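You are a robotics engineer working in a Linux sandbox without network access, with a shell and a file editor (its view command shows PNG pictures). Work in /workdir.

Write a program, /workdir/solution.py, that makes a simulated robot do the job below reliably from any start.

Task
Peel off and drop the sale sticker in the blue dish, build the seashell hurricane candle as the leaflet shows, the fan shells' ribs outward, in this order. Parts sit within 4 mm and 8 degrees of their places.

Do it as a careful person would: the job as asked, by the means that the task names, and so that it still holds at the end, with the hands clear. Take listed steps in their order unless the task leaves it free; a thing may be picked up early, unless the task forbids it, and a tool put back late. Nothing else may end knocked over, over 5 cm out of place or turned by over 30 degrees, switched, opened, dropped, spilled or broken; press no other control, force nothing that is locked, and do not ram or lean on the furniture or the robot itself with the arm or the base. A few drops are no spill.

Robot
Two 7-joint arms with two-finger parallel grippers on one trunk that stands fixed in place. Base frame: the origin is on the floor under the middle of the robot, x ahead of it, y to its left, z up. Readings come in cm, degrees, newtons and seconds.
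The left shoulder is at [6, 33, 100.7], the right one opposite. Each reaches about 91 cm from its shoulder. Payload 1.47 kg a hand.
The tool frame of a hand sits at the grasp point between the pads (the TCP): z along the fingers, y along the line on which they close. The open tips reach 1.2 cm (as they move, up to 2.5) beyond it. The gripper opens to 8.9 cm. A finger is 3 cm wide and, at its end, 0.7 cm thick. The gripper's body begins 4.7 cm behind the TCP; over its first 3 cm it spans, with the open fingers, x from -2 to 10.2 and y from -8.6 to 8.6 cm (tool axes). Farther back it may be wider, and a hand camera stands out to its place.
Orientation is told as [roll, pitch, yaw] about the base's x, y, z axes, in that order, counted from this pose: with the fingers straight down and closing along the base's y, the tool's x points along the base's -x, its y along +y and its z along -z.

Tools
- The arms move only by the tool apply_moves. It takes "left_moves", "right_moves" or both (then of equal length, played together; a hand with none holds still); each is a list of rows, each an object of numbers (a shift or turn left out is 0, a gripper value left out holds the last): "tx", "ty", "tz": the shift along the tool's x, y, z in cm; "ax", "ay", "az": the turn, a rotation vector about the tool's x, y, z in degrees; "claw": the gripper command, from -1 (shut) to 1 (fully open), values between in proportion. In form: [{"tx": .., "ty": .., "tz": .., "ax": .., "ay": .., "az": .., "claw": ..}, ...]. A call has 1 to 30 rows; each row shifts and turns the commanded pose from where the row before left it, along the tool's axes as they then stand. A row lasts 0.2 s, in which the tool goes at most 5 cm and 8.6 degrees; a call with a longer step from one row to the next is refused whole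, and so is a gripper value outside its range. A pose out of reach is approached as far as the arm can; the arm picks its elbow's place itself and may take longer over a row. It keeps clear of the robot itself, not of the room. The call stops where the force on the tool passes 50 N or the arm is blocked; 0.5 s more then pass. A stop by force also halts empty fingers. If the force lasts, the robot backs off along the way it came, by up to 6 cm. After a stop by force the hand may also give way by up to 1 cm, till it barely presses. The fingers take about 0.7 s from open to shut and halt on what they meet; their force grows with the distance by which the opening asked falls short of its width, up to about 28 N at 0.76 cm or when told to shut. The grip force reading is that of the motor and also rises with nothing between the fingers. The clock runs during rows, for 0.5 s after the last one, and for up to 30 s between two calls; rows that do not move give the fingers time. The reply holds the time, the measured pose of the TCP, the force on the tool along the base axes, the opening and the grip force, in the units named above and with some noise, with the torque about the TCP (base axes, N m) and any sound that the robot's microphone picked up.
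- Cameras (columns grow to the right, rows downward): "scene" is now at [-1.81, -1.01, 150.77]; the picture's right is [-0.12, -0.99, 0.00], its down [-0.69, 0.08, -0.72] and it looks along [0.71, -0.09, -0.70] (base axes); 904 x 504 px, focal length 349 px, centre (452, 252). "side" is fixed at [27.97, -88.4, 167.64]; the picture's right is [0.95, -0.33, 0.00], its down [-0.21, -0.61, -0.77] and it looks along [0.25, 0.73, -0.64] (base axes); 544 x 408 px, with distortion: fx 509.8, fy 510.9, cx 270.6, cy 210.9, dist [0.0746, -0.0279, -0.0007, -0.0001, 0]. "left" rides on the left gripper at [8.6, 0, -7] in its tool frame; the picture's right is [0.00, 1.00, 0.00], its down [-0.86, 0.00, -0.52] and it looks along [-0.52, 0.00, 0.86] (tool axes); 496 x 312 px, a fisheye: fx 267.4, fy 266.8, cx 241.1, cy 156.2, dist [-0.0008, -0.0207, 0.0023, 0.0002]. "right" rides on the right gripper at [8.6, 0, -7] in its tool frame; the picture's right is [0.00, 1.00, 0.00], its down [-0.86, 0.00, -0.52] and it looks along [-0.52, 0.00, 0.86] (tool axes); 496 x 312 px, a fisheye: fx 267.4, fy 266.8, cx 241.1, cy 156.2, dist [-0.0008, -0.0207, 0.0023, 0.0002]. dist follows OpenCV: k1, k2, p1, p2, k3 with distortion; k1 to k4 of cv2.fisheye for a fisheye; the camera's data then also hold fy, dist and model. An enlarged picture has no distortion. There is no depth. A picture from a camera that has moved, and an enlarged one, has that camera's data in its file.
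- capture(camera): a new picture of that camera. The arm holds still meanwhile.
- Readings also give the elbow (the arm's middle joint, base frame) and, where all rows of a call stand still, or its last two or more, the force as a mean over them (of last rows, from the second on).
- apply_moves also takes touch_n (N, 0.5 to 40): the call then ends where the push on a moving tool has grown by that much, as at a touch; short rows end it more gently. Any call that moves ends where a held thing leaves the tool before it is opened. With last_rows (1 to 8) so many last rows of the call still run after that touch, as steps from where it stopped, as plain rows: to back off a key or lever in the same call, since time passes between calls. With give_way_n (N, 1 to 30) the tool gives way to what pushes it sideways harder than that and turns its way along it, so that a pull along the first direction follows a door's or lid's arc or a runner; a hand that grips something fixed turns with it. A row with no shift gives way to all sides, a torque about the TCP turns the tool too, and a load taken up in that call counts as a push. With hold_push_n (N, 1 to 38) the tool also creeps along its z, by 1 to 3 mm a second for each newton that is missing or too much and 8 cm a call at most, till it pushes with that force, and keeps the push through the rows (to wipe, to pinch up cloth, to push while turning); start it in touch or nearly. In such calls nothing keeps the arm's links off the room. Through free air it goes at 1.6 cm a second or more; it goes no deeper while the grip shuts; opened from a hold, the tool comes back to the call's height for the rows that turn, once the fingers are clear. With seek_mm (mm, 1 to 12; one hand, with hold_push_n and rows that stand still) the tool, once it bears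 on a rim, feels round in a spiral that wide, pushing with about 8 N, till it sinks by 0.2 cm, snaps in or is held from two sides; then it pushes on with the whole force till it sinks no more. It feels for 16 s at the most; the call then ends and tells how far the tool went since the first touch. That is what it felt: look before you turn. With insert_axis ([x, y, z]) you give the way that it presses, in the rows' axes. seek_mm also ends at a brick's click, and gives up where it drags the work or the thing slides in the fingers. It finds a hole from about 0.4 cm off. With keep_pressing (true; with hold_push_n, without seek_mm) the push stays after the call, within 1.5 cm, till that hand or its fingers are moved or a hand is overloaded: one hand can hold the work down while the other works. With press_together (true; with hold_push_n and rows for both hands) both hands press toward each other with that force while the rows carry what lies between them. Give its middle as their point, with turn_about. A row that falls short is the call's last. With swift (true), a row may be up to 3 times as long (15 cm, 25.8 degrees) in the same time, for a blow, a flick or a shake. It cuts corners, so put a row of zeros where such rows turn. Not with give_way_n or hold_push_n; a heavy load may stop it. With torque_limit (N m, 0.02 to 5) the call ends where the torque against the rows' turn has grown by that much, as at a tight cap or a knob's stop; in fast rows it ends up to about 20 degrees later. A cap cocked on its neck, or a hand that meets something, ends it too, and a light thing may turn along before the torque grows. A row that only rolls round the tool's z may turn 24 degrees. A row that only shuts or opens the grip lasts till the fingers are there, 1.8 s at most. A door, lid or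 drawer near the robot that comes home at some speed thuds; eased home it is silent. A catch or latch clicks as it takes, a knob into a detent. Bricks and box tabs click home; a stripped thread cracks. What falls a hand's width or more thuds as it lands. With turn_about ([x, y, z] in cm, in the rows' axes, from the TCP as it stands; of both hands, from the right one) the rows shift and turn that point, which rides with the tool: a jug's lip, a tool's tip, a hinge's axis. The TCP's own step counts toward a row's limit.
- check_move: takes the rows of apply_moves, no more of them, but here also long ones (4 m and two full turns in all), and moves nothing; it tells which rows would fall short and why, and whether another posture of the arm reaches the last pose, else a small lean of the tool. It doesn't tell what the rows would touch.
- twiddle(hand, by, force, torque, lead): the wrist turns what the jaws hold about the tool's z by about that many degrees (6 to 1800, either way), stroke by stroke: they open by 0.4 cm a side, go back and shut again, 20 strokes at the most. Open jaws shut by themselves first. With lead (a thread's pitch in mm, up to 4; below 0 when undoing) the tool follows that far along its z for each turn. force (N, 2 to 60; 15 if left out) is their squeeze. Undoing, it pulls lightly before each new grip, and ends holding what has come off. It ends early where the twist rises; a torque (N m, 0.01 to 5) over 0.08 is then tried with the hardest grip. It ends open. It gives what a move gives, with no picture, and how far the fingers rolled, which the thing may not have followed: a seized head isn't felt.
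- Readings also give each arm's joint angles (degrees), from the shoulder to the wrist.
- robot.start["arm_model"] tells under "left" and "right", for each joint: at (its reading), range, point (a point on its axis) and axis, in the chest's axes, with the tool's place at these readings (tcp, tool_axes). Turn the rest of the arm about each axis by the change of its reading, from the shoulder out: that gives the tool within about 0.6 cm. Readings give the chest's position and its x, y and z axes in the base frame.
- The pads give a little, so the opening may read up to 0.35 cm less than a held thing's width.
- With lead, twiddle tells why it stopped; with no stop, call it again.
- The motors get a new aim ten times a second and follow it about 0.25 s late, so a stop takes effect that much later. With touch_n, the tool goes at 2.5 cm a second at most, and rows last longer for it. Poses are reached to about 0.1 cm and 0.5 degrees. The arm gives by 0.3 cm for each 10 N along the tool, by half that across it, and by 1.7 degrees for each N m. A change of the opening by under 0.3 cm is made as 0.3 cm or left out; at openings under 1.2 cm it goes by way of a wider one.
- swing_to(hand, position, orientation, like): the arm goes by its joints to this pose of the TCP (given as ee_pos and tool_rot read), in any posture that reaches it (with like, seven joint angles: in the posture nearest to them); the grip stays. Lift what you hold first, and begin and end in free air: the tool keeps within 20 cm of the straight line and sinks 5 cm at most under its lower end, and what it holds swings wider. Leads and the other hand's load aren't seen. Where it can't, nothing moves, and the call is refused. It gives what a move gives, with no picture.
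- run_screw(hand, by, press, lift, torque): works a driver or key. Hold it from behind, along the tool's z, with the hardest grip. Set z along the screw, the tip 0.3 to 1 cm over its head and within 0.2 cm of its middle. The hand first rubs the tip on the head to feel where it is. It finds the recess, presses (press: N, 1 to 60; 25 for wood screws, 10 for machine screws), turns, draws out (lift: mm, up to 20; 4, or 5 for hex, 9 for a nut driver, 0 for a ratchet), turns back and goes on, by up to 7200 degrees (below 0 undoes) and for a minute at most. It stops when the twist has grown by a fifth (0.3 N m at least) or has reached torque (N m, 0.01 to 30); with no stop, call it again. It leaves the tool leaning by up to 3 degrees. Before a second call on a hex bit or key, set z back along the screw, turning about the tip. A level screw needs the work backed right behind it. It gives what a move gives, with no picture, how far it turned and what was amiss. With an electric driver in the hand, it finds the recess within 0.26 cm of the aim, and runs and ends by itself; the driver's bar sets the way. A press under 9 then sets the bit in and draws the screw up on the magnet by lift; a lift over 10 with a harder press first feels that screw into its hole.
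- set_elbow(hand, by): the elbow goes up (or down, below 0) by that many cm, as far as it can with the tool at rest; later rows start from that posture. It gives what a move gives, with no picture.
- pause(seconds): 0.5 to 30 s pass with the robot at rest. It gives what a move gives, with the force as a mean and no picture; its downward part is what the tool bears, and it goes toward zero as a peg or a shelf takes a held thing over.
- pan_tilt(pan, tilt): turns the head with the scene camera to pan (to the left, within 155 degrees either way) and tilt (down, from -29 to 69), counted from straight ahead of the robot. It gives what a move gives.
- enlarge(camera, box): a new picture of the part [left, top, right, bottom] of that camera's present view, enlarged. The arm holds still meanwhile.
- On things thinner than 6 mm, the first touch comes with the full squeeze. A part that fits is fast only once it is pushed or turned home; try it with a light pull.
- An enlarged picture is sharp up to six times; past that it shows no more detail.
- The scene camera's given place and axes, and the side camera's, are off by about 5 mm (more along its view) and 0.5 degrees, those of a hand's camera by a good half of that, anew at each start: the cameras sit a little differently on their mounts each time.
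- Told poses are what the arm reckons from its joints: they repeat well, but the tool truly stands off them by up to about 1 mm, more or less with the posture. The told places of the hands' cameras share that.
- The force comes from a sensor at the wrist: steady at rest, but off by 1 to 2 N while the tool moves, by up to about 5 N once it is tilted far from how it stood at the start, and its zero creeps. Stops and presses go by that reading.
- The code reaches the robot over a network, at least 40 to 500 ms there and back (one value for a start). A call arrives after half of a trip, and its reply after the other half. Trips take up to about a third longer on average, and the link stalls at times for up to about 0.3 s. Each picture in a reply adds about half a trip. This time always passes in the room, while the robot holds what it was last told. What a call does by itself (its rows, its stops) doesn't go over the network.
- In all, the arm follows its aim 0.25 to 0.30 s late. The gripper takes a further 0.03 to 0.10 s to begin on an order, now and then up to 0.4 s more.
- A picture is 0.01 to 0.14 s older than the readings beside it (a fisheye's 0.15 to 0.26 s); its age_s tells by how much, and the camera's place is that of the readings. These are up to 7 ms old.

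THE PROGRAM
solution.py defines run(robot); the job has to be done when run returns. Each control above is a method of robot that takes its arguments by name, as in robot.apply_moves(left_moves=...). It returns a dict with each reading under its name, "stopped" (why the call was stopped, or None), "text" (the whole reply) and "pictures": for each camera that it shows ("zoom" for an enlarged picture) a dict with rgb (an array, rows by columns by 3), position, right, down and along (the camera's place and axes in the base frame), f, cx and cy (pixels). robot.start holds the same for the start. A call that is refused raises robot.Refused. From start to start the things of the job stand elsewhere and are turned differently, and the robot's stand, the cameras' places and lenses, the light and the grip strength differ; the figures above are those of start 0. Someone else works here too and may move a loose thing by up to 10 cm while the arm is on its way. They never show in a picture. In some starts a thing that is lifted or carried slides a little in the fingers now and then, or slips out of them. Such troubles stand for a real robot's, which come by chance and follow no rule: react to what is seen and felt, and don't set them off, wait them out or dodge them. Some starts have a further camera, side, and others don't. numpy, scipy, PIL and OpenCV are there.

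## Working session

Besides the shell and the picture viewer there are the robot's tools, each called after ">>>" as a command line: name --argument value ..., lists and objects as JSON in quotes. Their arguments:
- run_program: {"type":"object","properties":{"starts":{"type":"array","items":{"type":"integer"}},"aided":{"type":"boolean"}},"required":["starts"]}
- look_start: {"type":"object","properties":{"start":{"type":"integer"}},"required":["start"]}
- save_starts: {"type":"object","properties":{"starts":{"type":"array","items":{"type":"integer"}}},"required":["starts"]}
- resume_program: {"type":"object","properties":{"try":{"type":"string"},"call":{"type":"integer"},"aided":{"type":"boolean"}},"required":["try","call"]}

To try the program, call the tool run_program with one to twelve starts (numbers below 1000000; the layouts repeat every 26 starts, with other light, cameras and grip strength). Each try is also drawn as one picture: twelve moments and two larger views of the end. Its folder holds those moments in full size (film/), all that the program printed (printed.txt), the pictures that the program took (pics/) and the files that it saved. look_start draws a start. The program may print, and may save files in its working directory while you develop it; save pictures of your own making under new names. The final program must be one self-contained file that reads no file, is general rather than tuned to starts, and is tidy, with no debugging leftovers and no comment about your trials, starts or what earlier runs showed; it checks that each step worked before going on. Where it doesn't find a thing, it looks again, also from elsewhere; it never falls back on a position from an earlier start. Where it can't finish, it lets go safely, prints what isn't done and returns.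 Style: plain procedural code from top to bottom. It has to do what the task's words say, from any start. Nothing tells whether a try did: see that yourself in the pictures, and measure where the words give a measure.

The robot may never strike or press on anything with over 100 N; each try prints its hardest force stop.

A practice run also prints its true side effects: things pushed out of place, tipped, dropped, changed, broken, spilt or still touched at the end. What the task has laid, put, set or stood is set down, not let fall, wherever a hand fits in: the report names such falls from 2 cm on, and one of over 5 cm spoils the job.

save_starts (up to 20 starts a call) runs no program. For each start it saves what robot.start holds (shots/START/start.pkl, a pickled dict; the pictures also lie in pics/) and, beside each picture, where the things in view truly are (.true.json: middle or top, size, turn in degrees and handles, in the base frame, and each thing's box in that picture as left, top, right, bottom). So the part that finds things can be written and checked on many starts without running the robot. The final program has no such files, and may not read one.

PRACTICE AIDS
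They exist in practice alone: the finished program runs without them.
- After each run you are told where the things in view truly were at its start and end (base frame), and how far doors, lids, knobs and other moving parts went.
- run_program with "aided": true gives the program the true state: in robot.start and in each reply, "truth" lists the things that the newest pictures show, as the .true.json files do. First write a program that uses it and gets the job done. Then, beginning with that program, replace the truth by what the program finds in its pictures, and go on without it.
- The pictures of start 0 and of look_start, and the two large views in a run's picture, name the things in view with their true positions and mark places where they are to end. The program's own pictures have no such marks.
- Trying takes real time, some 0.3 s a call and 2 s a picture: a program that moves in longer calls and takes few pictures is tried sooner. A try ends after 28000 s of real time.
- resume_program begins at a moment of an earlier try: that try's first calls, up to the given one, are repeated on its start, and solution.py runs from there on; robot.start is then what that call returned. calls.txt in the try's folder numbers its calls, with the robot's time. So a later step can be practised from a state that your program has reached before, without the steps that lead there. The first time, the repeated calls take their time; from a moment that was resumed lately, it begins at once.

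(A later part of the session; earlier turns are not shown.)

```bash
cd /workdir && cat lg.sh; ls runs | tail -5; ./lg.sh 023 47 220 | head -120
```

```text
#!/bin/bash
# compact log: lg.sh run start
grep -v "  sight\|  held\|  jaws\|calibrate\|lower  True\|in_seat [0-9]* True True\|ELBOW" runs/$1_start$2/log.txt | cut -c1-${3:-190}
023_start44
023_start46
023_start47
023_start52
023_start55
  62  search di 0.99 [51 19 93] ca 0.83 [52  5 96] ch 0.68 [ 64 -38 100] gl 0.68 [ 51 -32  96] fa 0.70 [66 21 95] fa 0.69 [67  9 95] fa 0.69 [66 15 95] fa 0.68 [67  4 95] sp 0.56 [55 10 95] sp 0.46 [74  9 94] sp 0.42 [70
  62 PICK call 39 right glass  [ 51.3 -31.6  96.2] tilt 0 -> [ 52.79 -16.98  96.4 ] side 180 (0, 5.4, 0, 1.3, 12) cost 4.4
 105 DROPPED glass row 5 [ 51.46 -28.68 106.59]
 114 TROUBLE RuntimeError: the left hand stopped on its way: the arm fell short ['run', 'step', 'peel', 'travel', 'go', 'check']
 180  search di 0.98 [51 19 93] ca 0.84 [52  5 96] ch 0.68 [ 64 -38 100] gl 0.70 [ 52 -29  96] fa 0.71 [66 21 95] fa 0.71 [67  9 95] fa 0.69 [67  4 95] fa 0.69 [66 15 95] sp 0.57 [55 10 95] sp 0.47 [74  9 94] sp 0.45 [70
 180 PICK call 96 right glass  [ 51.9 -28.7  96.2] tilt 0 -> [ 52.8  -17.01  96.4 ] side 180 (0, 5.4, 0, 1.3, 12) cost 3.5
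 247 PEEL in the hand left 0.00 0.19 #14
 255 STICKER in the dish 0.204 [ 50.96  19.96 107.81] [0.3, 0.0, 179.8] [('sale st', [51.0, 18.3, 92.9]), ('blue di', [51.1, 19.0, 93.2])] #15
 278 PICK call 151 left fan  [66.4 14.9 94.8] tilt 0 -> 2 side 90 (0, 3.1, 0, 1.0, 0) cost 1.7
 327 PICK call 190 left fan  [66.5  9.3 94.8] tilt 0 -> 1 side 270 (0, 3.1, 0, 1.0, 0) cost 2.7
 367 PICK call 228 right fan  [66.6  3.8 94.8] tilt 0 -> 0 side 90 (0, 3.1, 0, 0.92, 12) cost 4.5
 421 PICK call 270 left fan  [66.3 20.6 94.8] tilt 0 -> 3 side 270 (0, 3.1, 0, 0.84, 24) cost 10.3
 472 PICK call 310 left spiral  [69.9 20.7 95. ] tilt 0 -> 5 side 30 (0, 2.75, 0, 0.8, 0) cost 0.5
 494 DROPPED spiral row 1 [ 65.93  13.86 103.95]
 496   bed True 0.33 moved [-0.    0.02] err[ 0.01 -0.06  0.  ] t0/0 yaw1 #40
 523 TROUBLE RuntimeError: the spiral left the fingers ['run', 'step', 'transfer', 'place', 'insert', 'lower', 'check']
 560   in_seat 5 False None 0.25 off [-0.11 -0.04 -0.36] tilt 3 seat err[ -2.82 -20.34   1.2 ] t0/0 #43
 643   inspect 0.48 [65.29 33.62 92.93] -> None 0.19 err[-4.61 12.82 -2.07] t101/0 az 112 #46
 661   inspect 0.48 [66.78 34.21 91.56] -> None 0.18 err[-3.12 13.41 -3.44] t51/0 az -111 #47
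 678   inspect 0.47 [74.09 24.76 91.44] -> None 0.30 err[ 4.19  3.96 -3.56] t83/0 az 98 #48
 696   inspect 0.47 [52.   33.05 92.13] -> None 0.39 err[-17.9   12.25  -2.87] t99/0 az -72 #49
 696  search di 0.74 [51 19 93] ca 0.84 [52  5 96] ch 0.63 [ 64 -38 100] gl 0.69 [ 52 -30  96] sp 0.55 [55 10 95] sp 0.38 [74  9 94] sp 0.36 [70  7 95] [2, 1, 0, 3]
 734   inspect 0.46 [55.36 30.16 92.95] -> None 0.25 err[-14.54   9.36  -2.05] t105/0 az 100 #53
 752   inspect 0.42 [61.12 27.02 93.14] -> None 0.19 err[-8.78  6.22 -1.86] t45/0 az 38 #54
 769   inspect 0.38 [57.48 29.23 94.33] -> None 0.25 err[-12.42   8.43  -0.67] t44/0 az -98 #55
 787   inspect 0.36 [61.95 30.71 92.12] -> None 0.22 err[-7.95  9.91 -2.88] t73/0 az 147 #56
 787  search [2, 1, 0, 3]
 824   inspect 0.42 [58.96  8.29 94.54] -> None 0.21 err[ 3.46 -1.51 -0.46] t52/0 az -124 #59
 842   inspect 0.35 [58.6  15.97 94.1 ] -> None 0.22 err[ 3.1   6.17 -0.9 ] t100/0 az -107 #60
 859   inspect 0.27 [56.95  8.24 93.02] -> None 0.34 err[ 1.45 -1.56 -1.98] t70/0 az -68 #61
 877   inspect 0.27 [56.71  6.5  94.2 ] -> None 0.27 err[ 1.21 -3.3  -0.8 ] t89/0 az -65 #62
 877  search [2, 1, 0, 3]
 925   inspect 0.47 [58.04 -9.35 95.59] -> None 0.37 err[  2.54 -19.15   0.59] t99/0 az -33 #65
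 944   inspect 0.45 [ 61.09 -11.08  94.36] -> None 0.33 err[ -8.91 -17.88  -0.64] t93/0 az 132 #66
 962   inspect 0.45 [46.29 -0.69 94.46] -> None 0.23 err[ -9.21 -10.49  -0.54] t57/0 az 86 #67
 979   inspect 0.45 [47.   -4.59 91.25] -> None 0.35 err[ -8.5  -14.39  -3.75] t42/0 az -100 #68
 979  search [2, 1, 0, 3]
1016   inspect 0.52 [ 49.82 -17.39  94.32] -> None 0.35 err[ -5.68 -27.19  -0.68] t84/0 az -62 #71
1035   inspect 0.44 [ 51.28 -16.86  96.58] -> None 0.39 err[ -4.22 -26.66   1.58] t74/0 az -70 #72
1052   inspect 0.43 [ 52.61 -19.71  96.45] -> None 0.35 err[ -2.89 -29.51   1.45] t77/0 az 153 #73
1070   inspect 0.40 [ 53.25 -18.02  98.08] -> None 0.31 err[ -2.25 -27.82   3.08] t66/0 az 4 #74
1070  search [2, 1, 0, 3]
1106   inspect 0.36 [ 47.27 -36.34  91.53] -> None 0.25 err[ -8.23 -46.14  -3.47] t63/0 az 74 #77
1124   inspect 0.35 [ 47.29 -39.62  91.63] -> None 0.27 err[ -8.21 -49.42  -3.37] t86/0 az -62 #78
1141   inspect 0.34 [ 62.68 -43.9   93.91] -> None 0.29 err[ -7.32 -50.7   -1.09] t36/0 az -45 #79
1159   inspect 0.30 [ 46.98 -34.26  92.01] -> None 0.27 err[ -8.52 -44.06  -2.99] t51/0 az 78 #80
1159  search [2, 1, 0, 3]
1178  search sp 0.64 [70 21 95] [2, 1, 0, 3]
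1178 PICK call 630 left spiral  [69.9 20.7 95. ] tilt 0 -> 5 side 300 (0, 2.75, 0, 0.8, 0) cost 0.4
1219 PICK call 667 right spiral  [55.4  9.8 95. ] tilt 0 -> 7 side 75 (0, 2.75, 0, 0.8, 0) cost 1.5
1272 PICK call 707 left spiral  [69.8  6.9 95. ] tilt 0 -> 6 side 30 (0, 2.75, 0, 0.8, -12) cost 5.6
1285 TROUBLE RuntimeError: the spiral isn't where it was ['run', 'step', 'transfer', 'pick', 'check']
1345  search di 0.73 [51 19 93] ca 0.86 [52  5 96] ch 0.66 [ 64 -38 100] gl 0.72 [ 52 -30  96] sp 0.42 [74  9 94] sp 0.39 [70  7 95] [2, 1, 0, 3, 5, 7]
1345 PICK call 747 left spiral  [69.9  6.8 95. ] tilt 0 -> 6 side 345 (0, 2.75, 0, 0.8, -12) cost 4.6
1399 PICK call 785 left spiral  [74.3  8.8 93.8] tilt 0 -> 4 side 345 (0, 2.75, 0, 0.8, -12) cost 4.8
1437 PICK call 822 right glass  [ 51.9 -30.   96.2] tilt 0 -> 8 side 105 (0, 5.4, 0, 0.7, 0) cost 4.0
1483 PICK call 856 right candle  [52.   4.9 96. ] tilt 0 -> 9 side 120 (0, 5.6, 0, 0.5, 0) cost 2.2
1499 DROPPED candle row 1 [ 52.45   3.21 110.01]
1500   bed False 0.13 moved [0. 0.] err[ 0.03 -0.09  0.  ] t0/0 yaw0 #116
1522 TROUBLE RuntimeError: the candle left the fingers ['run', 'step', 'transfer', 'place', 'insert', 'lower', 'check']
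1560   in_seat 9 False None 0.52 off [-0.15 -0.09 -0.32] tilt 7 seat err[  2.83 -26.61   3.35] t0/89 #119
1626   inspect 0.72 [52.9  12.73 94.48] -> 0.61 0.79 err[ 0.09 -0.04 -0.11] t94/89 az 30 #122
1626  search di 0.72 [51 19 93] ch 0.69 [ 64 -38 100] ca 0.61 [53 13 94] [2, 1, 0, 3, 5, 7, 6, 4, 8]
1626 TROUBLE RuntimeError: no grip was found ['run', 'step', 'transfer', 'check']
1724   inspect 0.74 [52.93 12.65 94.48] -> 0.60 0.77 err[ 0.02 -0.06 -0.09] t88/89 az 32 #127
1724  search di 0.72 [51 19 93] ch 0.68 [ 64 -38 100] ca 0.60 [53 13 94] [2, 1, 0, 3, 5, 7, 6, 4, 8]
1724 PICK call 979 left candle  [52.9 12.6 94.3] tilt 88 -> [58.32  1.46 94.45] side 195 (0, 5, 0, 1, 90) cost 25.1
1761   lower  False high 0.61 z96.16 F[-0.4  0.3 -0.7]
1762   is_down False high 0.61 err[-0.1  -0.04  0.25] t90/85 #134
1771 TROUBLE RuntimeError: the left hand stopped on its way: stopped in row 3 (left hand): the force on the tool changed by as much as was asked; the commanded pose now lies on the row's line, as far along as the tool go
1805   inspect 1.00 [54.57  1.46 94.45] -> 0.60 0.79 err[ 0.03 -0.05 -0.03] t89/90 az 45 #139
1893   inspect 0.72 [54.21  0.73 94.42] -> 0.62 0.81 err[-0.44 -0.49  0.07] t86/90 az -136 #142
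1893  search di 0.71 [52 20 93] ch 0.68 [ 64 -38 100] ca 0.62 [54  1 94] [2, 1, 0, 3, 5, 7, 6, 4, 8]
1893 PICK call 1077 left candle  [54.3  0.7 94.4] tilt 86 -> [ 53.5  -28.54  92.2 ] side 0 (0, 5, 0, 1, -60) cost 13.9
1923   lower  False high 0.57 z98.34 F[1.8 0.  1.8]
1924   is_down False high 0.57 err[-0.14  0.03  0.62] t0/179 #149
1938 PICK call 1116 right candle  [ 53.5 -28.5  96. ] tilt 0 -> 9 side 270 (0, 5.6, 0, 0.5, 0) cost 3.3
1951 PICK call 1123 right candle  [ 55.5 -29.4  96. ] tilt 0 -> 9 side 105 (0, 5.6, 0, 0.9, 0) cost 2.4
1963 TROUBLE RuntimeError: the candle isn't where it was ['run', 'step', 'transfer', 'pick', 'check']
2022  search di 0.72 [52 20 93] ca 0.62 [ 55 -29  96] ch 0.68 [ 64 -38 100] [2, 1, 0, 3, 5, 7, 6, 4, 8]
2022 PICK call 1165 right candle  [ 55.4 -29.3  96. ] tilt 0 -> 9 side 105 (0, 5.6, 0, 0.9, 0) cost 3.3
2051 TROUBLE RuntimeError: the candle isn't where it was ['run', 'step', 'transfer', 'pick', 'check']
2060 END ['candle', 'chimney'] troubles 99 cpu 241
```

```bash
cd /workdir && ./lg.sh 023 46 200 | grep -v "inspect.*None" | grep -v "^ *[0-9]*  search \[" | head -70; echo; ./lg.sh 023 55 170 | grep -v "inspect.*None" | grep -v "^ *[0-9]*  search \[" | head -60
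```

```text
  35   bed True 0.85 moved [-0.97 -0.7 ] err[-0.  0.  0.] t0/0 yaw-0 #1
  69  search di 0.99 [53 30 93] ca 0.84 [ 68 -17  96] ch 0.63 [ 64 -37 100] gl 0.67 [ 52 -18  96] fa 0.67 [66 12 95] fa 0.66 [66 17 95] fa 0.65 [66 28 95] fa 0.65 [66 23 95] sp 0.56 [60 23 95] sp 0.51
  69 PICK call 40 right glass  [ 51.9 -18.2  96.2] tilt 0 -> [55.8 -4.  96.4] side 180 (0, 5.4, 0, 1.3, 12) cost 3.6
 107 DROPPED glass row 0 [ 52.5  -16.63 105.57]
 138 TROUBLE RuntimeError: the sticker didn't come off ['run', 'step', 'peel', 'check']
 203  search di 0.99 [53 30 93] ca 0.84 [ 68 -17  96] ch 0.63 [ 64 -37 100] gl 0.65 [ 52 -18  96] fa 0.69 [66 12 95] fa 0.68 [66 17 95] fa 0.67 [66 28 95] fa 0.66 [66 23 95] sp 0.57 [60 23 95] sp 0.53
 203 PICK call 123 right glass  [ 51.6 -18.1  96.2] tilt 0 -> [55.78 -4.01 96.4 ] side 180 (0, 5.4, 0, 1.3, 12) cost 3.7
 262 PEEL in the hand left 0.01 0.21 #18
 271 STICKER in the dish 0.206 [ 53.06  31.12 107.8 ] [-0.2, 0.2, 179.9] [('sale st', [53.5, 29.4, 92.9]), ('blue di', [52.9, 29.9, 93.2])] #19
 290 PICK call 176 left fan  [66.3 28.4 94.8] tilt 0 -> 3 side 90 (0, 3.1, 0, 1.0, 0) cost 1.4
 341 PICK call 216 left fan  [66.3 11.7 94.8] tilt 0 -> 1 side 270 (0, 3.1, 0, 1.0, 0) cost 0.5
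 376   lower  False high 0.91 z99.01 F[-0.  -0.1  0. ] z98.92 F[ 0.2 -0.  -0. ]
 377   is_down False high 0.91 err[-0.16 -0.12 -0.09] t2/3 yaw0 #31
 385   lower [ 0.12 -0.   -0.  ] True high -0.07 z98.88 F[ 0.3 -0.2 -0.1]
 390 PICK call 262 left fan  [66.3 17.3 94.8] tilt 0 -> 2 side 90 (0, 3.1, 0, 1.0, 0) cost 0.6
 430 PICK call 301 left fan  [66.3 22.8 94.8] tilt 0 -> 0 side 270 (0, 3.1, 0, 1.0, 0) cost 1.2
 475 PICK call 339 left spiral  [60.3 22.8 95. ] tilt 0 -> 5 side 105 (0, 2.75, 0, 0.8, 0) cost 0.3
 497 DROPPED spiral row 3 [ 58.04  12.63 104.04]
 498   bed True 0.28 moved [-0.06 -0.09] err[ 0.   -0.09  0.  ] t0/0 yaw1 #45
 519 TROUBLE RuntimeError: the spiral left the fingers ['run', 'step', 'transfer', 'place', 'insert', 'lower', 'check']
 569   in_seat 5 False None 0.34 off [-0.12  0.11 -0.32] tilt 3 seat err[-4.59 -9.43  1.2 ] t0/0 #48
 664   inspect 0.76 [56.45 21.1  93.54] -> 0.83 0.74 err[-0.07 -0.07  0.22] t111/110 az 140 #51
 664  search di 0.71 [53 31 93] ca 0.84 [ 68 -17  96] ch 0.63 [ 64 -37 100] gl 0.69 [ 56 -16  96] sp 0.56 [65 35 94] sp 0.52 [60 12 95] sp 0.38 [60 16 96] sp 0.83 [57 21 93] [3, 1, 2, 0]
 664 PICK call 427 left spiral  [65.4 35.1 93.8] tilt 0 -> 4 side 300 (0, 2.75, 0, 0.8, 0) cost 0.2
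 708 PICK call 465 left spiral  [60.2 11.6 95. ] tilt 0 -> 5 side 300 (0, 2.75, 0, 0.8, 0) cost 0.3
 750 PICK call 502 left spiral  [60.3 16.3 96. ] tilt 0 -> 6 side 300 (0, 2.75, 0, 0.8, 0) cost 0.3
 756 TROUBLE RuntimeError: the spiral isn't where it was ['run', 'step', 'transfer', 'pick', 'check']
 866   inspect 0.78 [56.51 21.11 93.54] -> 0.84 0.75 err[-0.06 -0.08  0.23] t111/111 az 140 #67
 866  search di 0.71 [53 31 93] ca 0.85 [ 68 -17  96] ch 0.62 [ 64 -37 100] gl 0.68 [ 56 -16  96] sp 0.35 [60 16 96] sp 0.84 [57 21 93] [3, 1, 2, 0, 4, 5]
 866 PICK call 547 left spiral  [60.3 16.4 96. ] tilt 0 -> 6 side 315 (0, 2.75, 0, 0.8, 0) cost 0.4
 873 TROUBLE RuntimeError: the spiral isn't where it was ['run', 'step', 'transfer', 'pick', 'check']
 980   inspect 0.78 [56.46 21.11 93.56] -> 0.80 0.72 err[-0.07 -0.07  0.23] t111/111 az 141 #73
 980  search di 0.71 [53 31 93] ca 0.84 [ 68 -17  96] ch 0.63 [ 64 -37 100] gl 0.68 [ 56 -16  96] sp 0.35 [60 16 96] sp 0.80 [57 21 93] [3, 1, 2, 0, 4, 5]
 980 PICK call 592 left spiral  [60.3 16.4 96. ] tilt 0 -> 6 side 285 (0, 2.75, 0, 0.8, 0) cost 0.8
 987 TROUBLE RuntimeError: the spiral isn't where it was ['run', 'step', 'transfer', 'pick', 'check']
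1092   inspect 0.78 [56.5  21.1  93.52] -> 0.83 0.75 err[-0.06 -0.07  0.22] t111/111 az 141 #79
1112   inspect 0.66 [60.3  16.5  95.44] -> 0.68 0.58 err[-0.01 -0.08  0.2 ] t19/19 az -77 #80
1112  search di 0.71 [53 31 93] ca 0.84 [ 68 -17  96] ch 0.63 [ 64 -37 100] gl 0.68 [ 56 -16  96] sp 0.83 [57 21 93] sp 0.68 [60 17 95] [3, 1, 2, 0, 4, 5]
1112 PICK call 647 left spiral  [60.5 16.5 95.3] tilt 19 -> 6 side 45 (0, 2.75, 0, 0.8, 0) cost 1.6
1155 ROLL call 684 left [56.54 21.13 93.42] [-0.63 -0.77  0.  ] (0, 2.7, 0, -0.6, 108, 0)
1194   inspect 0.70 [55.29 19.64 93.34] -> 0.89 0.76 err[-0.04 -0.06  0.13] t88/88 az 142 #89
1194 PICK call 700 left spiral  [55.3 18.8 93.3] tilt 88 -> [52.75 11.04 92.2 ] side 180 (0, 2.7, 1.2, 0.55, 36) cost 16.0
1233 PICK call 724 right spiral  [52.7 11.  95. ] tilt 0 -> 7 side 90 (0, 2.75, 0, 0.8, 0) cost 1.2
1284 PICK call 763 right glass  [ 55.6 -16.   96.2] tilt 0 -> 8 side 300 (0, 5.4, 0, 0.7, 0) cost 3.2
1322 PICK call 796 right candle  [ 67.9 -17.4  96. ] tilt 0 -> 9 side 60 (0, 5.6, 0, 0.9, 0) cost 2.9
1334    HEARD ['heard: thud']
1338 DROPPED candle row 5 [ 65.76 -13.59 109.64]
1359 TROUBLE RuntimeError: the candle left the fingers ['run', 'step', 'transfer', 'place', 'insert', 'lower', 'check']
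1399   in_seat 9 False None 0.48 off [-0.15  0.   -0.34] tilt 4 seat err[-13.51  14.32   3.85] t0/104 #107
1476   inspect 0.67 [ 71.86 -15.35  93.69] -> 0.63 0.85 err[ 0.05  0.03 -0.11] t105/104 az 1 #110
1476  search di 0.70 [53 31 93] ch 0.63 [ 64 -37 100] ca 0.63 [ 72 -15  94] [3, 1, 2, 0, 4, 5, 6, 7, 8]
1476 TROUBLE RuntimeError: no grip was found ['run', 'step', 'transfer', 'check']
1589   inspect 0.61 [ 71.36 -15.4   94.27] -> 0.63 0.82 err[-0.68  0.05  0.07] t76/104 az -179 #115
1589  search di 0.70 [53 31 93] ch 0.63 [ 64 -37 100] ca 0.63 [ 72 -15  94] [3, 1, 2, 0, 4, 5, 6, 7, 8]
1589 PICK call 924 right candle  [ 71.7 -15.3  94. ] tilt 76 -> 9 side 180 (0, 5.6, 0, 0.5, 24) cost 9.2
1631 PICK call 957 right chimney  [ 63.8 -36.7  99.8] tilt 9 -> 10 side 180 (6.25, 10.6, 0, 1.4, 0) cost -0.9
1653 DROPPED chimney row 3 [ 55.9  -25.35 114.69]
1655   bed False 0.00 moved [0. 0.] err[0.01 0.03 0.  ] t0/0 yaw-0 #125
1684 TROUBLE RuntimeError: the chimney left the fingers ['run', 'step', 'transfer', 'place', 'insert', 'lower', 'check']
1692 END ['chimney'] troubles 99 cpu 285

  40   bed True 0.92 moved [ 0.83 -0.09] err[ 0.01 -0.    0.  ] t0/0 yaw0 #1
 197  search di 0.98 [46 21 93] ca 0.84 [47  8 96] ch 0.65 [ 60 -39 100] gl 0.71 [ 46 -27  96] fa 0.69 [61  7 95] fa 0.68 [61 24 95] fa 0.68 [61 12 95] fa 0.65 [61 18 95]
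 860  search sp 0.46 [66 12 94] []
 860 PICK call 330 right glass  [ 45.6 -26.9  96.2] tilt 0 -> [ 50.81  -9.   100.4 ] side 180 (0, 5.4, 0, 1.3, 12) cost 4.9
 893 DROPPED glass row 3 [ 49.79 -12.74 106.6 ]
 931 TROUBLE RuntimeError: the sticker didn't come off ['run', 'step', 'peel', 'check']
1127  search di 0.99 [46 21 93] ca 0.85 [47  8 96] ch 0.66 [ 60 -39 100] gl 0.73 [ 46 -22  96] fa 0.69 [61 12 95] fa 0.68 [61 23 95] fa 0.68 [61  7 95] fa 0.66 [61 18 95]
1768  search sp 0.44 [66 12 94] []
1768 PICK call 696 right glass  [ 46.4 -22.   96.2] tilt 0 -> [ 50.82  -9.02 100.4 ] side 180 (0, 5.4, 0, 1.3, 12) cost 4.9
1824 PEEL in the hand left 0.01 0.19 #101
1836 STICKER in the dish 0.214 [ 45.52  21.85 107.84] [0.2, -0.1, -180.0] [('sale st', [45.5, 19.9, 92.9]), ('blue di', [45.5, 20.5, 93.2])] #102
1858 PICK call 749 right fan  [61.3  6.7 94.8] tilt 0 -> 0 side 270 (0, 3.1, 0, 1.0, 0) cost 1.0
1913 PICK call 787 left fan  [61.3 23.4 94.8] tilt 0 -> 1 side 270 (0, 3.1, 0, 1.0, 0) cost 1.1
1943   bed True 0.70 moved [-0.01 -0.15] err[-0.1  -0.07  0.  ] t0/0 yaw-0 #112
1971 PICK call 827 left fan  [61.2 12.3 94.8] tilt 0 -> 2 side 90 (0, 3.1, 0, 1.0, 0) cost 0.3
2021 PICK call 865 left fan  [61.2 17.9 94.8] tilt 0 -> 3 side 90 (0, 3.1, 0, 1.0, 0) cost 0.3
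2071 PICK call 902 left spiral  [58.8 29.9 93.8] tilt 0 -> 4 side 270 (0, 2.75, 0, 0.8, 0) cost 0.3
2099 DROPPED spiral row 5 [ 57.4    5.25 104.04]
2124 TROUBLE RuntimeError: the spiral left the fingers ['run', 'step', 'transfer', 'place', 'insert', 'lower', 'check']
2153   bed True 0.72 moved [0.09 0.21] err[-0.01  0.08  0.  ] t0/0 yaw-0 #130
2170   in_seat 4 False None 0.29 off [-0.1  -0.11 -0.28] tilt 7 seat err[  5.17 -12.09   1.2 ] t0/0 #131
2262   inspect 0.76 [57.15 12.65 94.52] -> 0.79 0.70 err[-0.07 -0.11  0.08] t81/81 az -70 #134
2334  search di 0.70 [46 21 93] ca 0.82 [47  8 96] ch 0.66 [ 60 -39 100] gl 0.73 [ 51 -21  96] sp 0.45 [52  9 95] sp 0.36 [71 12 94] sp 0.79 [57 13 94] [0, 1, 2, 3]
3004  search sp 0.45 [66 12 94] [0, 1, 2, 3]
3004 PICK call 1268 left spiral  [51.9  9.3 95. ] tilt 0 -> 4 side 15 (0, 2.75, 0, 0.8, 0) cost 0.3
3031   bed True 0.55 moved [-0.08 -0.15] err[-0.08 -0.06  0.  ] t0/0 yaw1 #180
3060 PICK call 1305 left spiral  [66.1 12.3 93.8] tilt 0 -> 6 side 15 (0, 2.75, 0, 0.8, 0) cost 0.4
3113 PICK call 1343 left spiral  [71.1 12.2 93.8] tilt 0 -> 5 side 105 (0, 2.75, 0, 0.8, 12) cost 3.6
3175 PICK call 1382 left spiral  [57.2 12.6 94.3] tilt 81 -> [56.77 21.01 93.2 ] side 180 (0, 2.7, 0.7, 0.55, 48) cost 12.3
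3228 PICK call 1407 left spiral  [56.8 21.  96. ] tilt 0 -> 7 side 300 (0, 2.75, 0, 0.8, 0) cost 0.9
3280 PICK call 1444 right glass  [ 50.8 -20.9  96.2] tilt 0 -> 8 side 60 (0, 5.4, 0, 0.7, 0) cost 3.9
3338 PICK call 1479 right candle  [46.8  8.  96. ] tilt 0 -> 9 side 75 (0, 5.6, 0, 0.5, 0) cost 2.2
3355    HEARD ['heard: thud']
3359 DROPPED candle row 5 [ 48.91   3.54 110.08]
3382 TROUBLE RuntimeError: the candle left the fingers ['run', 'step', 'transfer', 'place', 'insert', 'lower', 'check']
3411   bed True 0.60 moved [0.05 0.18] err[-0.03  0.09  0.  ] t0/0 yaw-0 #211
3426   in_seat 9 False None 0.53 off [-0.11 -0.02 -0.36] tilt 6 seat err[  5.57 -11.31   1.85] t0/0 #212
3468  search di 0.70 [46 21 93] ca 0.82 [48  5 96] ch 0.65 [ 60 -39 100] [0, 1, 2, 3, 4, 6, 5, 7, 8]
3468 PICK call 1546 left candle  [48.2  5.4 96. ] tilt 0 -> 9 side 330 (0, 5.6, 0, 0.9, 0) cost 2.8
3521 PICK call 1579 right chimney  [ 60.3 -39.2  99.9] tilt 10 -> 10 side 30 (6.25, 10.6, 0, 1.4, 0) cost 0.2
3548 DROPPED chimney row 0 [ 61.05 -30.06 114.66]
3551   bed True 0.42 moved [-0.2   0.25] err[-0.29  0.19  0.  ] t0/0 yaw0 #224
3574   bed True 0.55 moved [ 0.19 -0.16] err[-0.09  0.03  0.  ] t0/0 yaw-0 #226
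3588 TROUBLE RuntimeError: the chimney left the fingers ['run', 'step', 'transfer', 'place', 'insert', 'lower', 'check']
3617   bed True 0.52 moved [0.15 0.06] err[0.03 0.07 0.  ] t0/0 yaw0 #229
3634   in_seat 10 False None 0.17 off [-0.01  0.05  0.11] tilt 3 seat err[-7.07 31.97  1.5 ] t0/9 #230
3676  search di 0.72 [46 21 93] ch 0.61 [ 61 -38 100] [0, 1, 2, 3, 4, 6, 5, 7, 8, 9]
3676 PICK call 1656 right chimney  [ 60.9 -38.  100.1] tilt 10 -> 10 side 75 (-6.25, 10.6, 0, 1.4, 0) cost 0.3
3745   bed True 0.33 moved [-0.13  0.1 ] err[-0.09  0.06  0.  ] t0/0 yaw0 #240
3754 END [] troubles 4 cpu 294
```

```bash
cd /workdir && for s in 41 44 52; do ./lg.sh 023 $s 170 | grep -v "inspect.*None" | grep -v "^ *[0-9]*  search \[" | grep -v "PICK.* fan"; echo; done
```

```text
  35   bed True 0.91 moved [ 0.58 -0.06] err[-0.01 -0.04  0.  ] t0/0 yaw0 #1
  70  search di 0.99 [48 30 93] ca 0.88 [47 21 96] ch 0.66 [ 56 -32 100] gl 0.71 [ 45 -12  96] fa 0.76 [62 17 95] fa 0.74 [62 33 95] fa 0.71 [62 22 95] fa 0.71 [62 28 95]
  70 PICK call 40 right glass  [ 45.1 -12.2  96.2] tilt 0 -> [51.29  0.86 96.4 ] side 195 (0, 5.4, 0, 1.3, 12) cost 5.4
 108 DROPPED glass row 2 [ 48.97  -4.43 105.66]
 127    STOP row 7 (left hand): the force on the tool changed by as much [([49.92, 0.17, 108.06], [0.4, 0.6, -0.6])]
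 136    STOP row 7 (left hand): the force on the tool changed by as much [([50.05, 0.04, 108.0], [0.7, 0.0, -0.1])]
 141 TROUBLE RuntimeError: the sticker didn't come off ['run', 'step', 'peel', 'check']
 205  search di 0.99 [48 30 93] ca 0.89 [47 21 96] ch 0.66 [ 56 -32 100] gl 0.72 [ 46 -12  96] fa 0.75 [62 17 95] fa 0.73 [62 33 95] fa 0.73 [62 22 95] fa 0.70 [62 28 95]
 205 PICK call 118 right glass  [ 45.9 -12.2  96.2] tilt 0 -> [51.3   0.83 96.4 ] side 195 (0, 5.4, 0, 1.3, 12) cost 5.5
 253    STOP row 6 (left hand): the force on the tool changed by as much [([50.91, 5.33, 105.12], [-0.5, 0.3, -0.3])]
 266 PEEL in the hand left 0.06 0.18 #18
 276 STICKER in the dish 0.211 [ 47.55  31.4  107.83] [-0.3, 0.2, 180.0] [('sale st', [47.7, 29.5, 92.9]), ('blue di', [47.6, 30.1, 93.2])] #19
 474 PICK call 326 left spiral  [55.8 16.6 95. ] tilt 0 -> 4 side 30 (0, 2.75, 0, 0.8, 0) cost 0.2
 493 DROPPED spiral row 0 [ 56.04  15.62 104.01]
 515 TROUBLE RuntimeError: the spiral left the fingers ['run', 'step', 'transfer', 'place', 'insert', 'lower', 'check']
 568   in_seat 4 False None 0.21 off [-0.15  0.08 -0.36] tilt 3 seat err[ 1.83 -9.53  1.2 ] t0/0 #46
 614  search di 0.74 [48 31 93] ca 0.88 [47 21 96] ch 0.67 [ 56 -32 100] gl 0.69 [ 62 -10  96] sp 0.60 [56 17 95] sp 0.54 [56 40 94] sp 0.51 [69 22 94] sp 0.48 [50 39 94]
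 614 PICK call 403 left spiral  [55.8 16.5 95. ] tilt 0 -> 7 side 300 (0, 2.75, 0, 0.8, 0) cost 0.2
 671 PICK call 440 left spiral  [68.9 22.3 93.8] tilt 0 -> 6 side 300 (0, 2.75, 0, 0.8, 0) cost 0.3
 709   lower  False high 0.93 z98.74 F[ 0.7 -0.1 -0.1] z98.77 F[0.8 0.2 0. ]
 710   is_down False high 0.93 err[ 0.   -0.01  0.03] t0/2 #60
 718   lower [ 0.14 -0.    0.  ] False high 0.94 z98.87 F[-0.1 -0.3  0.1] z98.76 F[-0.1  0.4 -0.4]
 726   lower [-0.14  0.    0.  ] True high 0.07 z98.81 F[1.1 0.6 0. ] z97.90 F[0.6 0.1 0.1]
 731 PICK call 491 left spiral  [56.2 39.7 93.8] tilt 0 -> 5 side 300 (0, 2.75, 0, 0.8, 0) cost 0.8
 775 PICK call 528 left spiral  [49.6 39.4 93.8] tilt 0 -> 4 side 270 (0, 2.75, 0, 0.8, 0) cost 0.3
 817   lower  False high 0.96 z98.81 F[-1.1 -0.6  0.2] z98.78 F[-0.6 -0.5 -0.6]
 818   is_down False high 0.96 err[-0.01  0.03 -0.04] t0/0 #71
 825   lower [0.14 0.   0.  ] False high 0.98 z98.85 F[-0.8 -0.6  0.2] z98.83 F[-0.6 -0.5 -0.3]
 832   lower [-0.14  0.    0.  ] False high 0.87 z98.71 F[-0.5 -0.6 -0.2] z98.72 F[-0.1 -0.3 -0.7]
 840   lower [0.   0.14 0.  ] True high -0.02 z98.72 F[-0.8 -0.5 -0.2]
 845 PICK call 585 right glass  [61.7 -9.6 96.2] tilt 0 -> 8 side 60 (0, 5.4, 0, 0.7, 0) cost 3.9
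 892 PICK call 619 left candle  [46.8 20.9 96. ] tilt 0 -> 9 side 75 (0, 5.6, 0, 0.5, 0) cost 3.2
 916 DROPPED candle row 1 [ 47.65  19.14 110.1 ]
 917   bed True 0.54 moved [-0.11  0.13] err[0.02 0.06 0.  ] t0/0 yaw-0 #80
 938 TROUBLE RuntimeError: the candle left the fingers ['run', 'step', 'transfer', 'place', 'insert', 'lower', 'check']
 994   in_seat 9 False None 0.50 off [-0.17  0.13 -0.37] tilt 1 seat err[  7.7  -16.59   1.85] t0/0 #83
1041  search di 0.74 [48 31 93] ca 0.88 [47 20 96] ch 0.68 [ 56 -32 100] [0, 3, 2, 1, 7, 6, 5, 4, 8]
1041 PICK call 696 left candle  [46.9 20.4 96. ] tilt 0 -> 9 side 240 (0, 5.6, 0, 0.5, 0) cost 2.2
1086 PICK call 729 right chimney  [ 56.  -31.6  99.7] tilt 10 -> 10 side 30 (6.25, 10.6, 0, 1.4, 0) cost 0.2
1106    HEARD ['heard: thud']
1109 DROPPED chimney row 4 [ 58.51 -21.5  114.69]
1111   bed True 0.45 moved [ 0.13 -0.16] err[ 0.15 -0.15  0.  ] t0/0 yaw-0 #95
1130   bed True 0.60 moved [-0.09  0.14] err[ 0.06 -0.01  0.  ] t0/0 yaw-1 #97
1141 TROUBLE RuntimeError: the chimney left the fingers ['run', 'step', 'transfer', 'place', 'insert', 'lower', 'check']
1196   in_seat 10 False None 0.14 off [-0.08  0.15 -0.  ] tilt 5 seat err[-3.79 34.42  1.4 ] t0/10 #100
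1243  search di 0.75 [48 31 93] ch 0.65 [ 58 -31 100] [0, 3, 2, 1, 7, 6, 5, 4, 8, 9]
1243 PICK call 810 right chimney  [ 58.2 -31.   99.9] tilt 10 -> 10 side 75 (-6.25, 10.6, 0, 1.4, 0) cost 0.3
1302   bed True 0.32 moved [0.02 0.01] err[ 0.04 -0.2   0.  ] t0/0 yaw-1 #110
1310 END [] troubles 4 cpu 135

  29   bed True 0.92 moved [-0.33 -0.33] err[ 0.09 -0.07  0.  ] t0/0 yaw0 #1
  64  search di 0.99 [51 24 93] ca 0.85 [52 13 96] ch 0.72 [ 54 -32 100] gl 0.64 [ 67 -19  96] fa 0.67 [66 12 95] fa 0.63 [66 17 95] fa 0.60 [66 23 95] fa 0.60 [66 28 95]
  64 PICK call 39 right glass  [ 66.9 -19.5  96.2] tilt 0 -> [ 55.89  -4.07 100.4 ] side 165 (0, 5.4, 0, 1.3, 24) cost 8.3
 107 DROPPED glass row 4 [ 65.13 -17.37 106.53]
 115 TROUBLE RuntimeError: the left hand stopped on its way: the arm fell short ['run', 'step', 'peel', 'travel', 'go', 'check']
 148 TROUBLE RuntimeError: the right hand stopped on its way: the arm fell short ['run', 'step', 'survey', 'look_from', 'travel', 'go', 'check']
 208  search di 0.99 [51 24 93] ca 0.85 [52 13 96] ch 0.71 [ 54 -32 100] gl 0.66 [ 67 -17  96] fa 0.65 [66 12 95] fa 0.58 [66 28 95] fa 0.57 [66 17 95] fa 0.56 [66 23 95]
 208 PICK call 108 right glass  [ 66.5 -17.3  96.2] tilt 0 -> [ 55.9   -4.05 100.4 ] side 180 (0, 5.4, 0, 1.3, 12) cost 6.1
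 277 PEEL in the hand left 0.02 0.2 #15
 286 STICKER in the dish 0.199 [ 51.19  25.03 107.87] [0.0, 0.3, -180.0] [('sale st', [51.1, 23.1, 92.9]), ('blue di', [51.1, 23.7, 93.2])] #16
 474 PICK call 324 left spiral  [60.3 28.5 95. ] tilt 0 -> 6 side 300 (0, 2.75, 0, 0.8, 0) cost 0.3
 493 DROPPED spiral row 4 [ 57.37   7.86 104.03]
 514 TROUBLE RuntimeError: the spiral left the fingers ['run', 'step', 'transfer', 'place', 'insert', 'lower', 'check']
 553   in_seat 6 False None 0.31 off [-0.16 -0.03 -0.35] tilt 4 seat err[ -4.46 -16.09   1.2 ] t0/0 #43
 591  search di 0.72 [52 24 93] ca 0.85 [52 13 96] ch 0.71 [ 54 -31 100] gl 0.70 [ 66 -15  96] sp 0.54 [60 12 95] sp 0.52 [60 17 95] sp 0.45 [59 19 96] sp 0.41 [73 17 94]
 591 PICK call 397 left spiral  [60.2 11.6 95. ] tilt 0 -> 5 side 315 (0, 2.75, 0, 0.8, 0) cost 0.4
 625   bed True 0.58 moved [-0.17 -0.01] err[-0.08 -0.05  0.  ] t0/0 yaw0 #50
 646 PICK call 435 left spiral  [59.  19.2 96. ] tilt 0 -> 6 side 300 (0, 2.75, 0, 0.8, 0) cost 3.0
 684 PICK call 472 left spiral  [60.3 17.2 95. ] tilt 0 -> 4 side 330 (0, 2.75, 0, 0.8, 0) cost 0.3
 722 PICK call 509 left spiral  [72.9 17.1 93.8] tilt 0 -> 7 side 105 (0, 2.75, 0, 0.8, 12) cost 4.2
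 769 PICK call 547 right glass  [ 66.2 -14.6  96.2] tilt 0 -> 8 side 30 (0, 5.4, 0, 0.7, 0) cost 4.0
 817 PICK call 583 right candle  [51.7 13.  96. ] tilt 0 -> 9 side 330 (0, 5.6, 0, 0.9, 0) cost 3.1
 833 DROPPED candle row 0 [ 52.41  11.88 109.65]
 834   bed False 0.00 moved [0. 0.] err[ 0.01 -0.04  0.  ] t0/0 yaw1 #76
 854 TROUBLE RuntimeError: the candle left the fingers ['run', 'step', 'transfer', 'place', 'insert', 'lower', 'check']
 892   in_seat 9 False None 0.50 off [-0.16 -0.06 -0.34] tilt 4 seat err[  7.24 -14.01   1.85] t0/0 #79
 931  search di 0.72 [51 24 93] ca 0.84 [52 13 96] ch 0.72 [ 54 -32 100] [2, 1, 3, 0, 5, 6, 4, 7, 8]
 931 PICK call 652 left candle  [51.5 13.1 96. ] tilt 0 -> 9 side 315 (0, 5.6, 0, 0.5, 0) cost 3.0
 971 PICK call 685 right chimney  [ 54.3 -31.5 100.2] tilt 1 -> 10 side 270 (-6.25, 10.6, 0, 1.4, 0) cost -0.1
 988    HEARD ['heard: thud']
 993 DROPPED chimney row 5 [ 51.59 -11.06 114.79]
1014 TROUBLE RuntimeError: the chimney left the fingers ['run', 'step', 'transfer', 'place', 'insert', 'lower', 'check']
1038   bed True 0.52 moved [ 0.15 -0.05] err[ 0.12 -0.02  0.  ] t0/0 yaw1 #94
1052   in_seat 10 False None 0.13 off [-0.06 -0.03  0.01] tilt 5 seat err[ 7.62 22.58  1.2 ] t0/0 #95
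1090  search di 0.72 [52 24 93] ch 0.75 [ 51 -24 100] [2, 1, 3, 0, 5, 6, 4, 7, 8, 9]
1090 PICK call 760 right chimney  [ 51.5 -23.7 100.2] tilt 0 -> 10 side 45 (-6.25, 10.6, 0, 1.4, 0) cost -0.2
1124   bed True 0.48 moved [-0.17 -0.02] err[-0.05 -0.04  0.  ] t0/0 yaw1 #102
1145   bed True 0.33 moved [-0.01  0.13] err[-0.01  0.06  0.  ] t0/0 yaw0 #106
1153 END [] troubles 5 cpu 135

  36   bed True 0.90 moved [1.09 0.24] err[ 0.08 -0.07  0.  ] t0/0 yaw0 #1
  72  search di 0.82 [46 28 92] ca 0.87 [47  8 96] ch 0.61 [ 61 -41 100] gl 0.72 [ 44 -23  96] fa 0.67 [61  7 95] fa 0.61 [61 24 95] fa 0.61 [61 18 95] fa 0.61 [61 12 95]
  72 PICK call 39 right glass  [ 44.5 -23.3  96.2] tilt 0 -> [ 50.88  -9.07 100.4 ] side 180 (0, 5.4, 0, 1.3, 12) cost 4.9
 109    HEARD ['heard: thud']
 113 DROPPED glass row 5 [ 49.89 -11.17 106.69]
 146 TROUBLE RuntimeError: the sticker didn't come off ['run', 'step', 'peel', 'check']
 214  search di 0.82 [46 28 92] ca 0.87 [47  8 96] ch 0.60 [ 61 -41 100] gl 0.66 [ 48 -16  96] fa 0.60 [61  7 95] fa 0.56 [61 12 95] fa 0.54 [61 18 95] fa 0.54 [61 23 95]
 214 PICK call 119 right glass  [ 48.3 -16.5  96.2] tilt 0 -> [ 50.89  -9.07 100.4 ] side 180 (0, 5.4, 0, 1.3, 12) cost 4.9
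 275 PEEL in the hand left 0.01 0.2 #18
 287 STICKER in the dish 0.211 [ 45.42  28.27 107.2 ] [-0.1, 0.1, -179.9] [('sale st', [45.6, 28.0, 92.5]), ('blue di', [45.6, 27.4, 93.1])] #19
 430   bed True 0.73 moved [-0.15 -0.06] err[-0.1  -0.04  0.  ] t0/0 yaw0 #34
 498 PICK call 327 left spiral  [51.8 14.  95. ] tilt 0 -> 4 side 270 (0, 2.75, 0, 0.8, 0) cost 0.3
 521 DROPPED spiral row 4 [ 56.19   0.02 103.89]
 542 TROUBLE RuntimeError: the spiral left the fingers ['run', 'step', 'transfer', 'place', 'insert', 'lower', 'check']
 583   in_seat 4 False None 0.28 off [-0.06 -0.03 -0.36] tilt 3 seat err[ 3.03 -9.62  0.2 ] t0/0 #47
 623  search di 0.62 [47 28 92] ca 0.87 [47  8 96] ch 0.62 [ 61 -41 100] gl 0.74 [ 46 -20  96] sp 0.55 [54  7 96] sp 0.49 [51 19 95] sp 0.48 [68 14 94] sp 0.47 [55 29 94]
 623 PICK call 399 left spiral  [54.1  6.8 96. ] tilt 0 -> 4 side 15 (0, 2.75, 0, 0.8, 0) cost 0.3
 684 PICK call 436 left spiral  [68.2 13.8 93.8] tilt 0 -> 5 side 300 (0, 2.75, 0, 0.8, 0) cost 0.4
 705   bed True 0.67 moved [0.03 0.18] err[0.01 0.08 0.  ] t0/0 yaw0 #59
 730 PICK call 473 left spiral  [54.6 29.1 93.8] tilt 0 -> 6 side 15 (0, 2.75, 0, 0.8, 0) cost 0.5
 778 PICK call 510 left spiral  [50.7 19.4 95. ] tilt 0 -> 7 side 300 (0, 2.75, 0, 0.8, 0) cost 1.0
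 825 PICK call 548 right glass  [ 46.3 -20.   96.2] tilt 0 -> 8 side 60 (0, 5.4, 0, 0.7, 0) cost 3.9
 875 PICK call 583 right candle  [46.7  7.9 96. ] tilt 0 -> 9 side 75 (0, 5.6, 0, 0.5, 0) cost 2.2
 888    HEARD ['heard: thud']
 892 DROPPED candle row 5 [ 49.07   3.47 109.92]
 913 TROUBLE RuntimeError: the candle left the fingers ['run', 'step', 'transfer', 'place', 'insert', 'lower', 'check']
 955   in_seat 9 False None 0.49 off [-0.19 -0.02 -0.29] tilt 5 seat err[  5.81 -11.56   1.85] t0/0 #82
 994  search di 0.61 [47 28 92] ca 0.84 [48  5 96] ch 0.62 [ 61 -41 100] [0, 1, 2, 3, 4, 5, 6, 7, 8]
 994 PICK call 651 left candle  [47.9  5.4 96. ] tilt 0 -> 9 side 330 (0, 5.6, 0, 0.9, 0) cost 2.8
1021   bed True 0.60 moved [-0.03  0.2 ] err[-0.02  0.14  0.  ] t0/0 yaw1 #89
1042 PICK call 684 right chimney  [ 60.5 -40.9  99.9] tilt 8 -> 10 side 45 (-6.25, 10.6, 0, 1.4, 0) cost 0.2
1066 DROPPED chimney row 1 [ 55.27 -41.56 114.84]
1068   bed True 0.40 moved [0.11 0.21] err[0.   0.28 0.  ] t0/0 yaw1 #95
1091   bed True 0.52 moved [-0.01 -0.23] err[-0.01  0.05  0.  ] t0/0 yaw0 #97
1104 TROUBLE RuntimeError: the chimney left the fingers ['run', 'step', 'transfer', 'place', 'insert', 'lower', 'check']
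1144   in_seat 10 False None 0.16 off [0.06 0.11 0.16] tilt 3 seat err[-5.54 36.16  1.6 ] t0/8 #100
1184  search di 0.61 [47 28 92] ch 0.61 [ 59 -42 100] [0, 1, 2, 3, 4, 5, 6, 7, 8, 9]
1184 PICK call 761 right chimney  [ 59.5 -42.5  99.8] tilt 8 -> 10 side 75 (-6.25, 10.6, 0, 1.4, 0) cost 0.2
1228   bed True 0.35 moved [-0.01  0.  ] err[-0.03  0.03  0.  ] t0/0 yaw-1 #108
1244   bed True 0.27 moved [0.41 1.  ] err[0.37 1.03 0.  ] t0/0 yaw-3 #111
1246   in_seat 10 False None 0.32 off [-0.08 -0.18 -0.14] tilt 6 seat err[0.47 1.13 0.  ] t0/0 #112
1246 TROUBLE RuntimeError: the chimney isn't where it was set ['run', 'step', 'transfer', 'place', 'check']
1271   bed True 0.30 moved [ 0.12 -0.04] err[ 0.07 -0.04  0.  ] t0/0 yaw0 #113
1326  search di 0.62 [47 28 92] [0, 1, 2, 3, 4, 5, 6, 7, 8, 9, 10]
1337 END [] troubles 5 cpu 141
```

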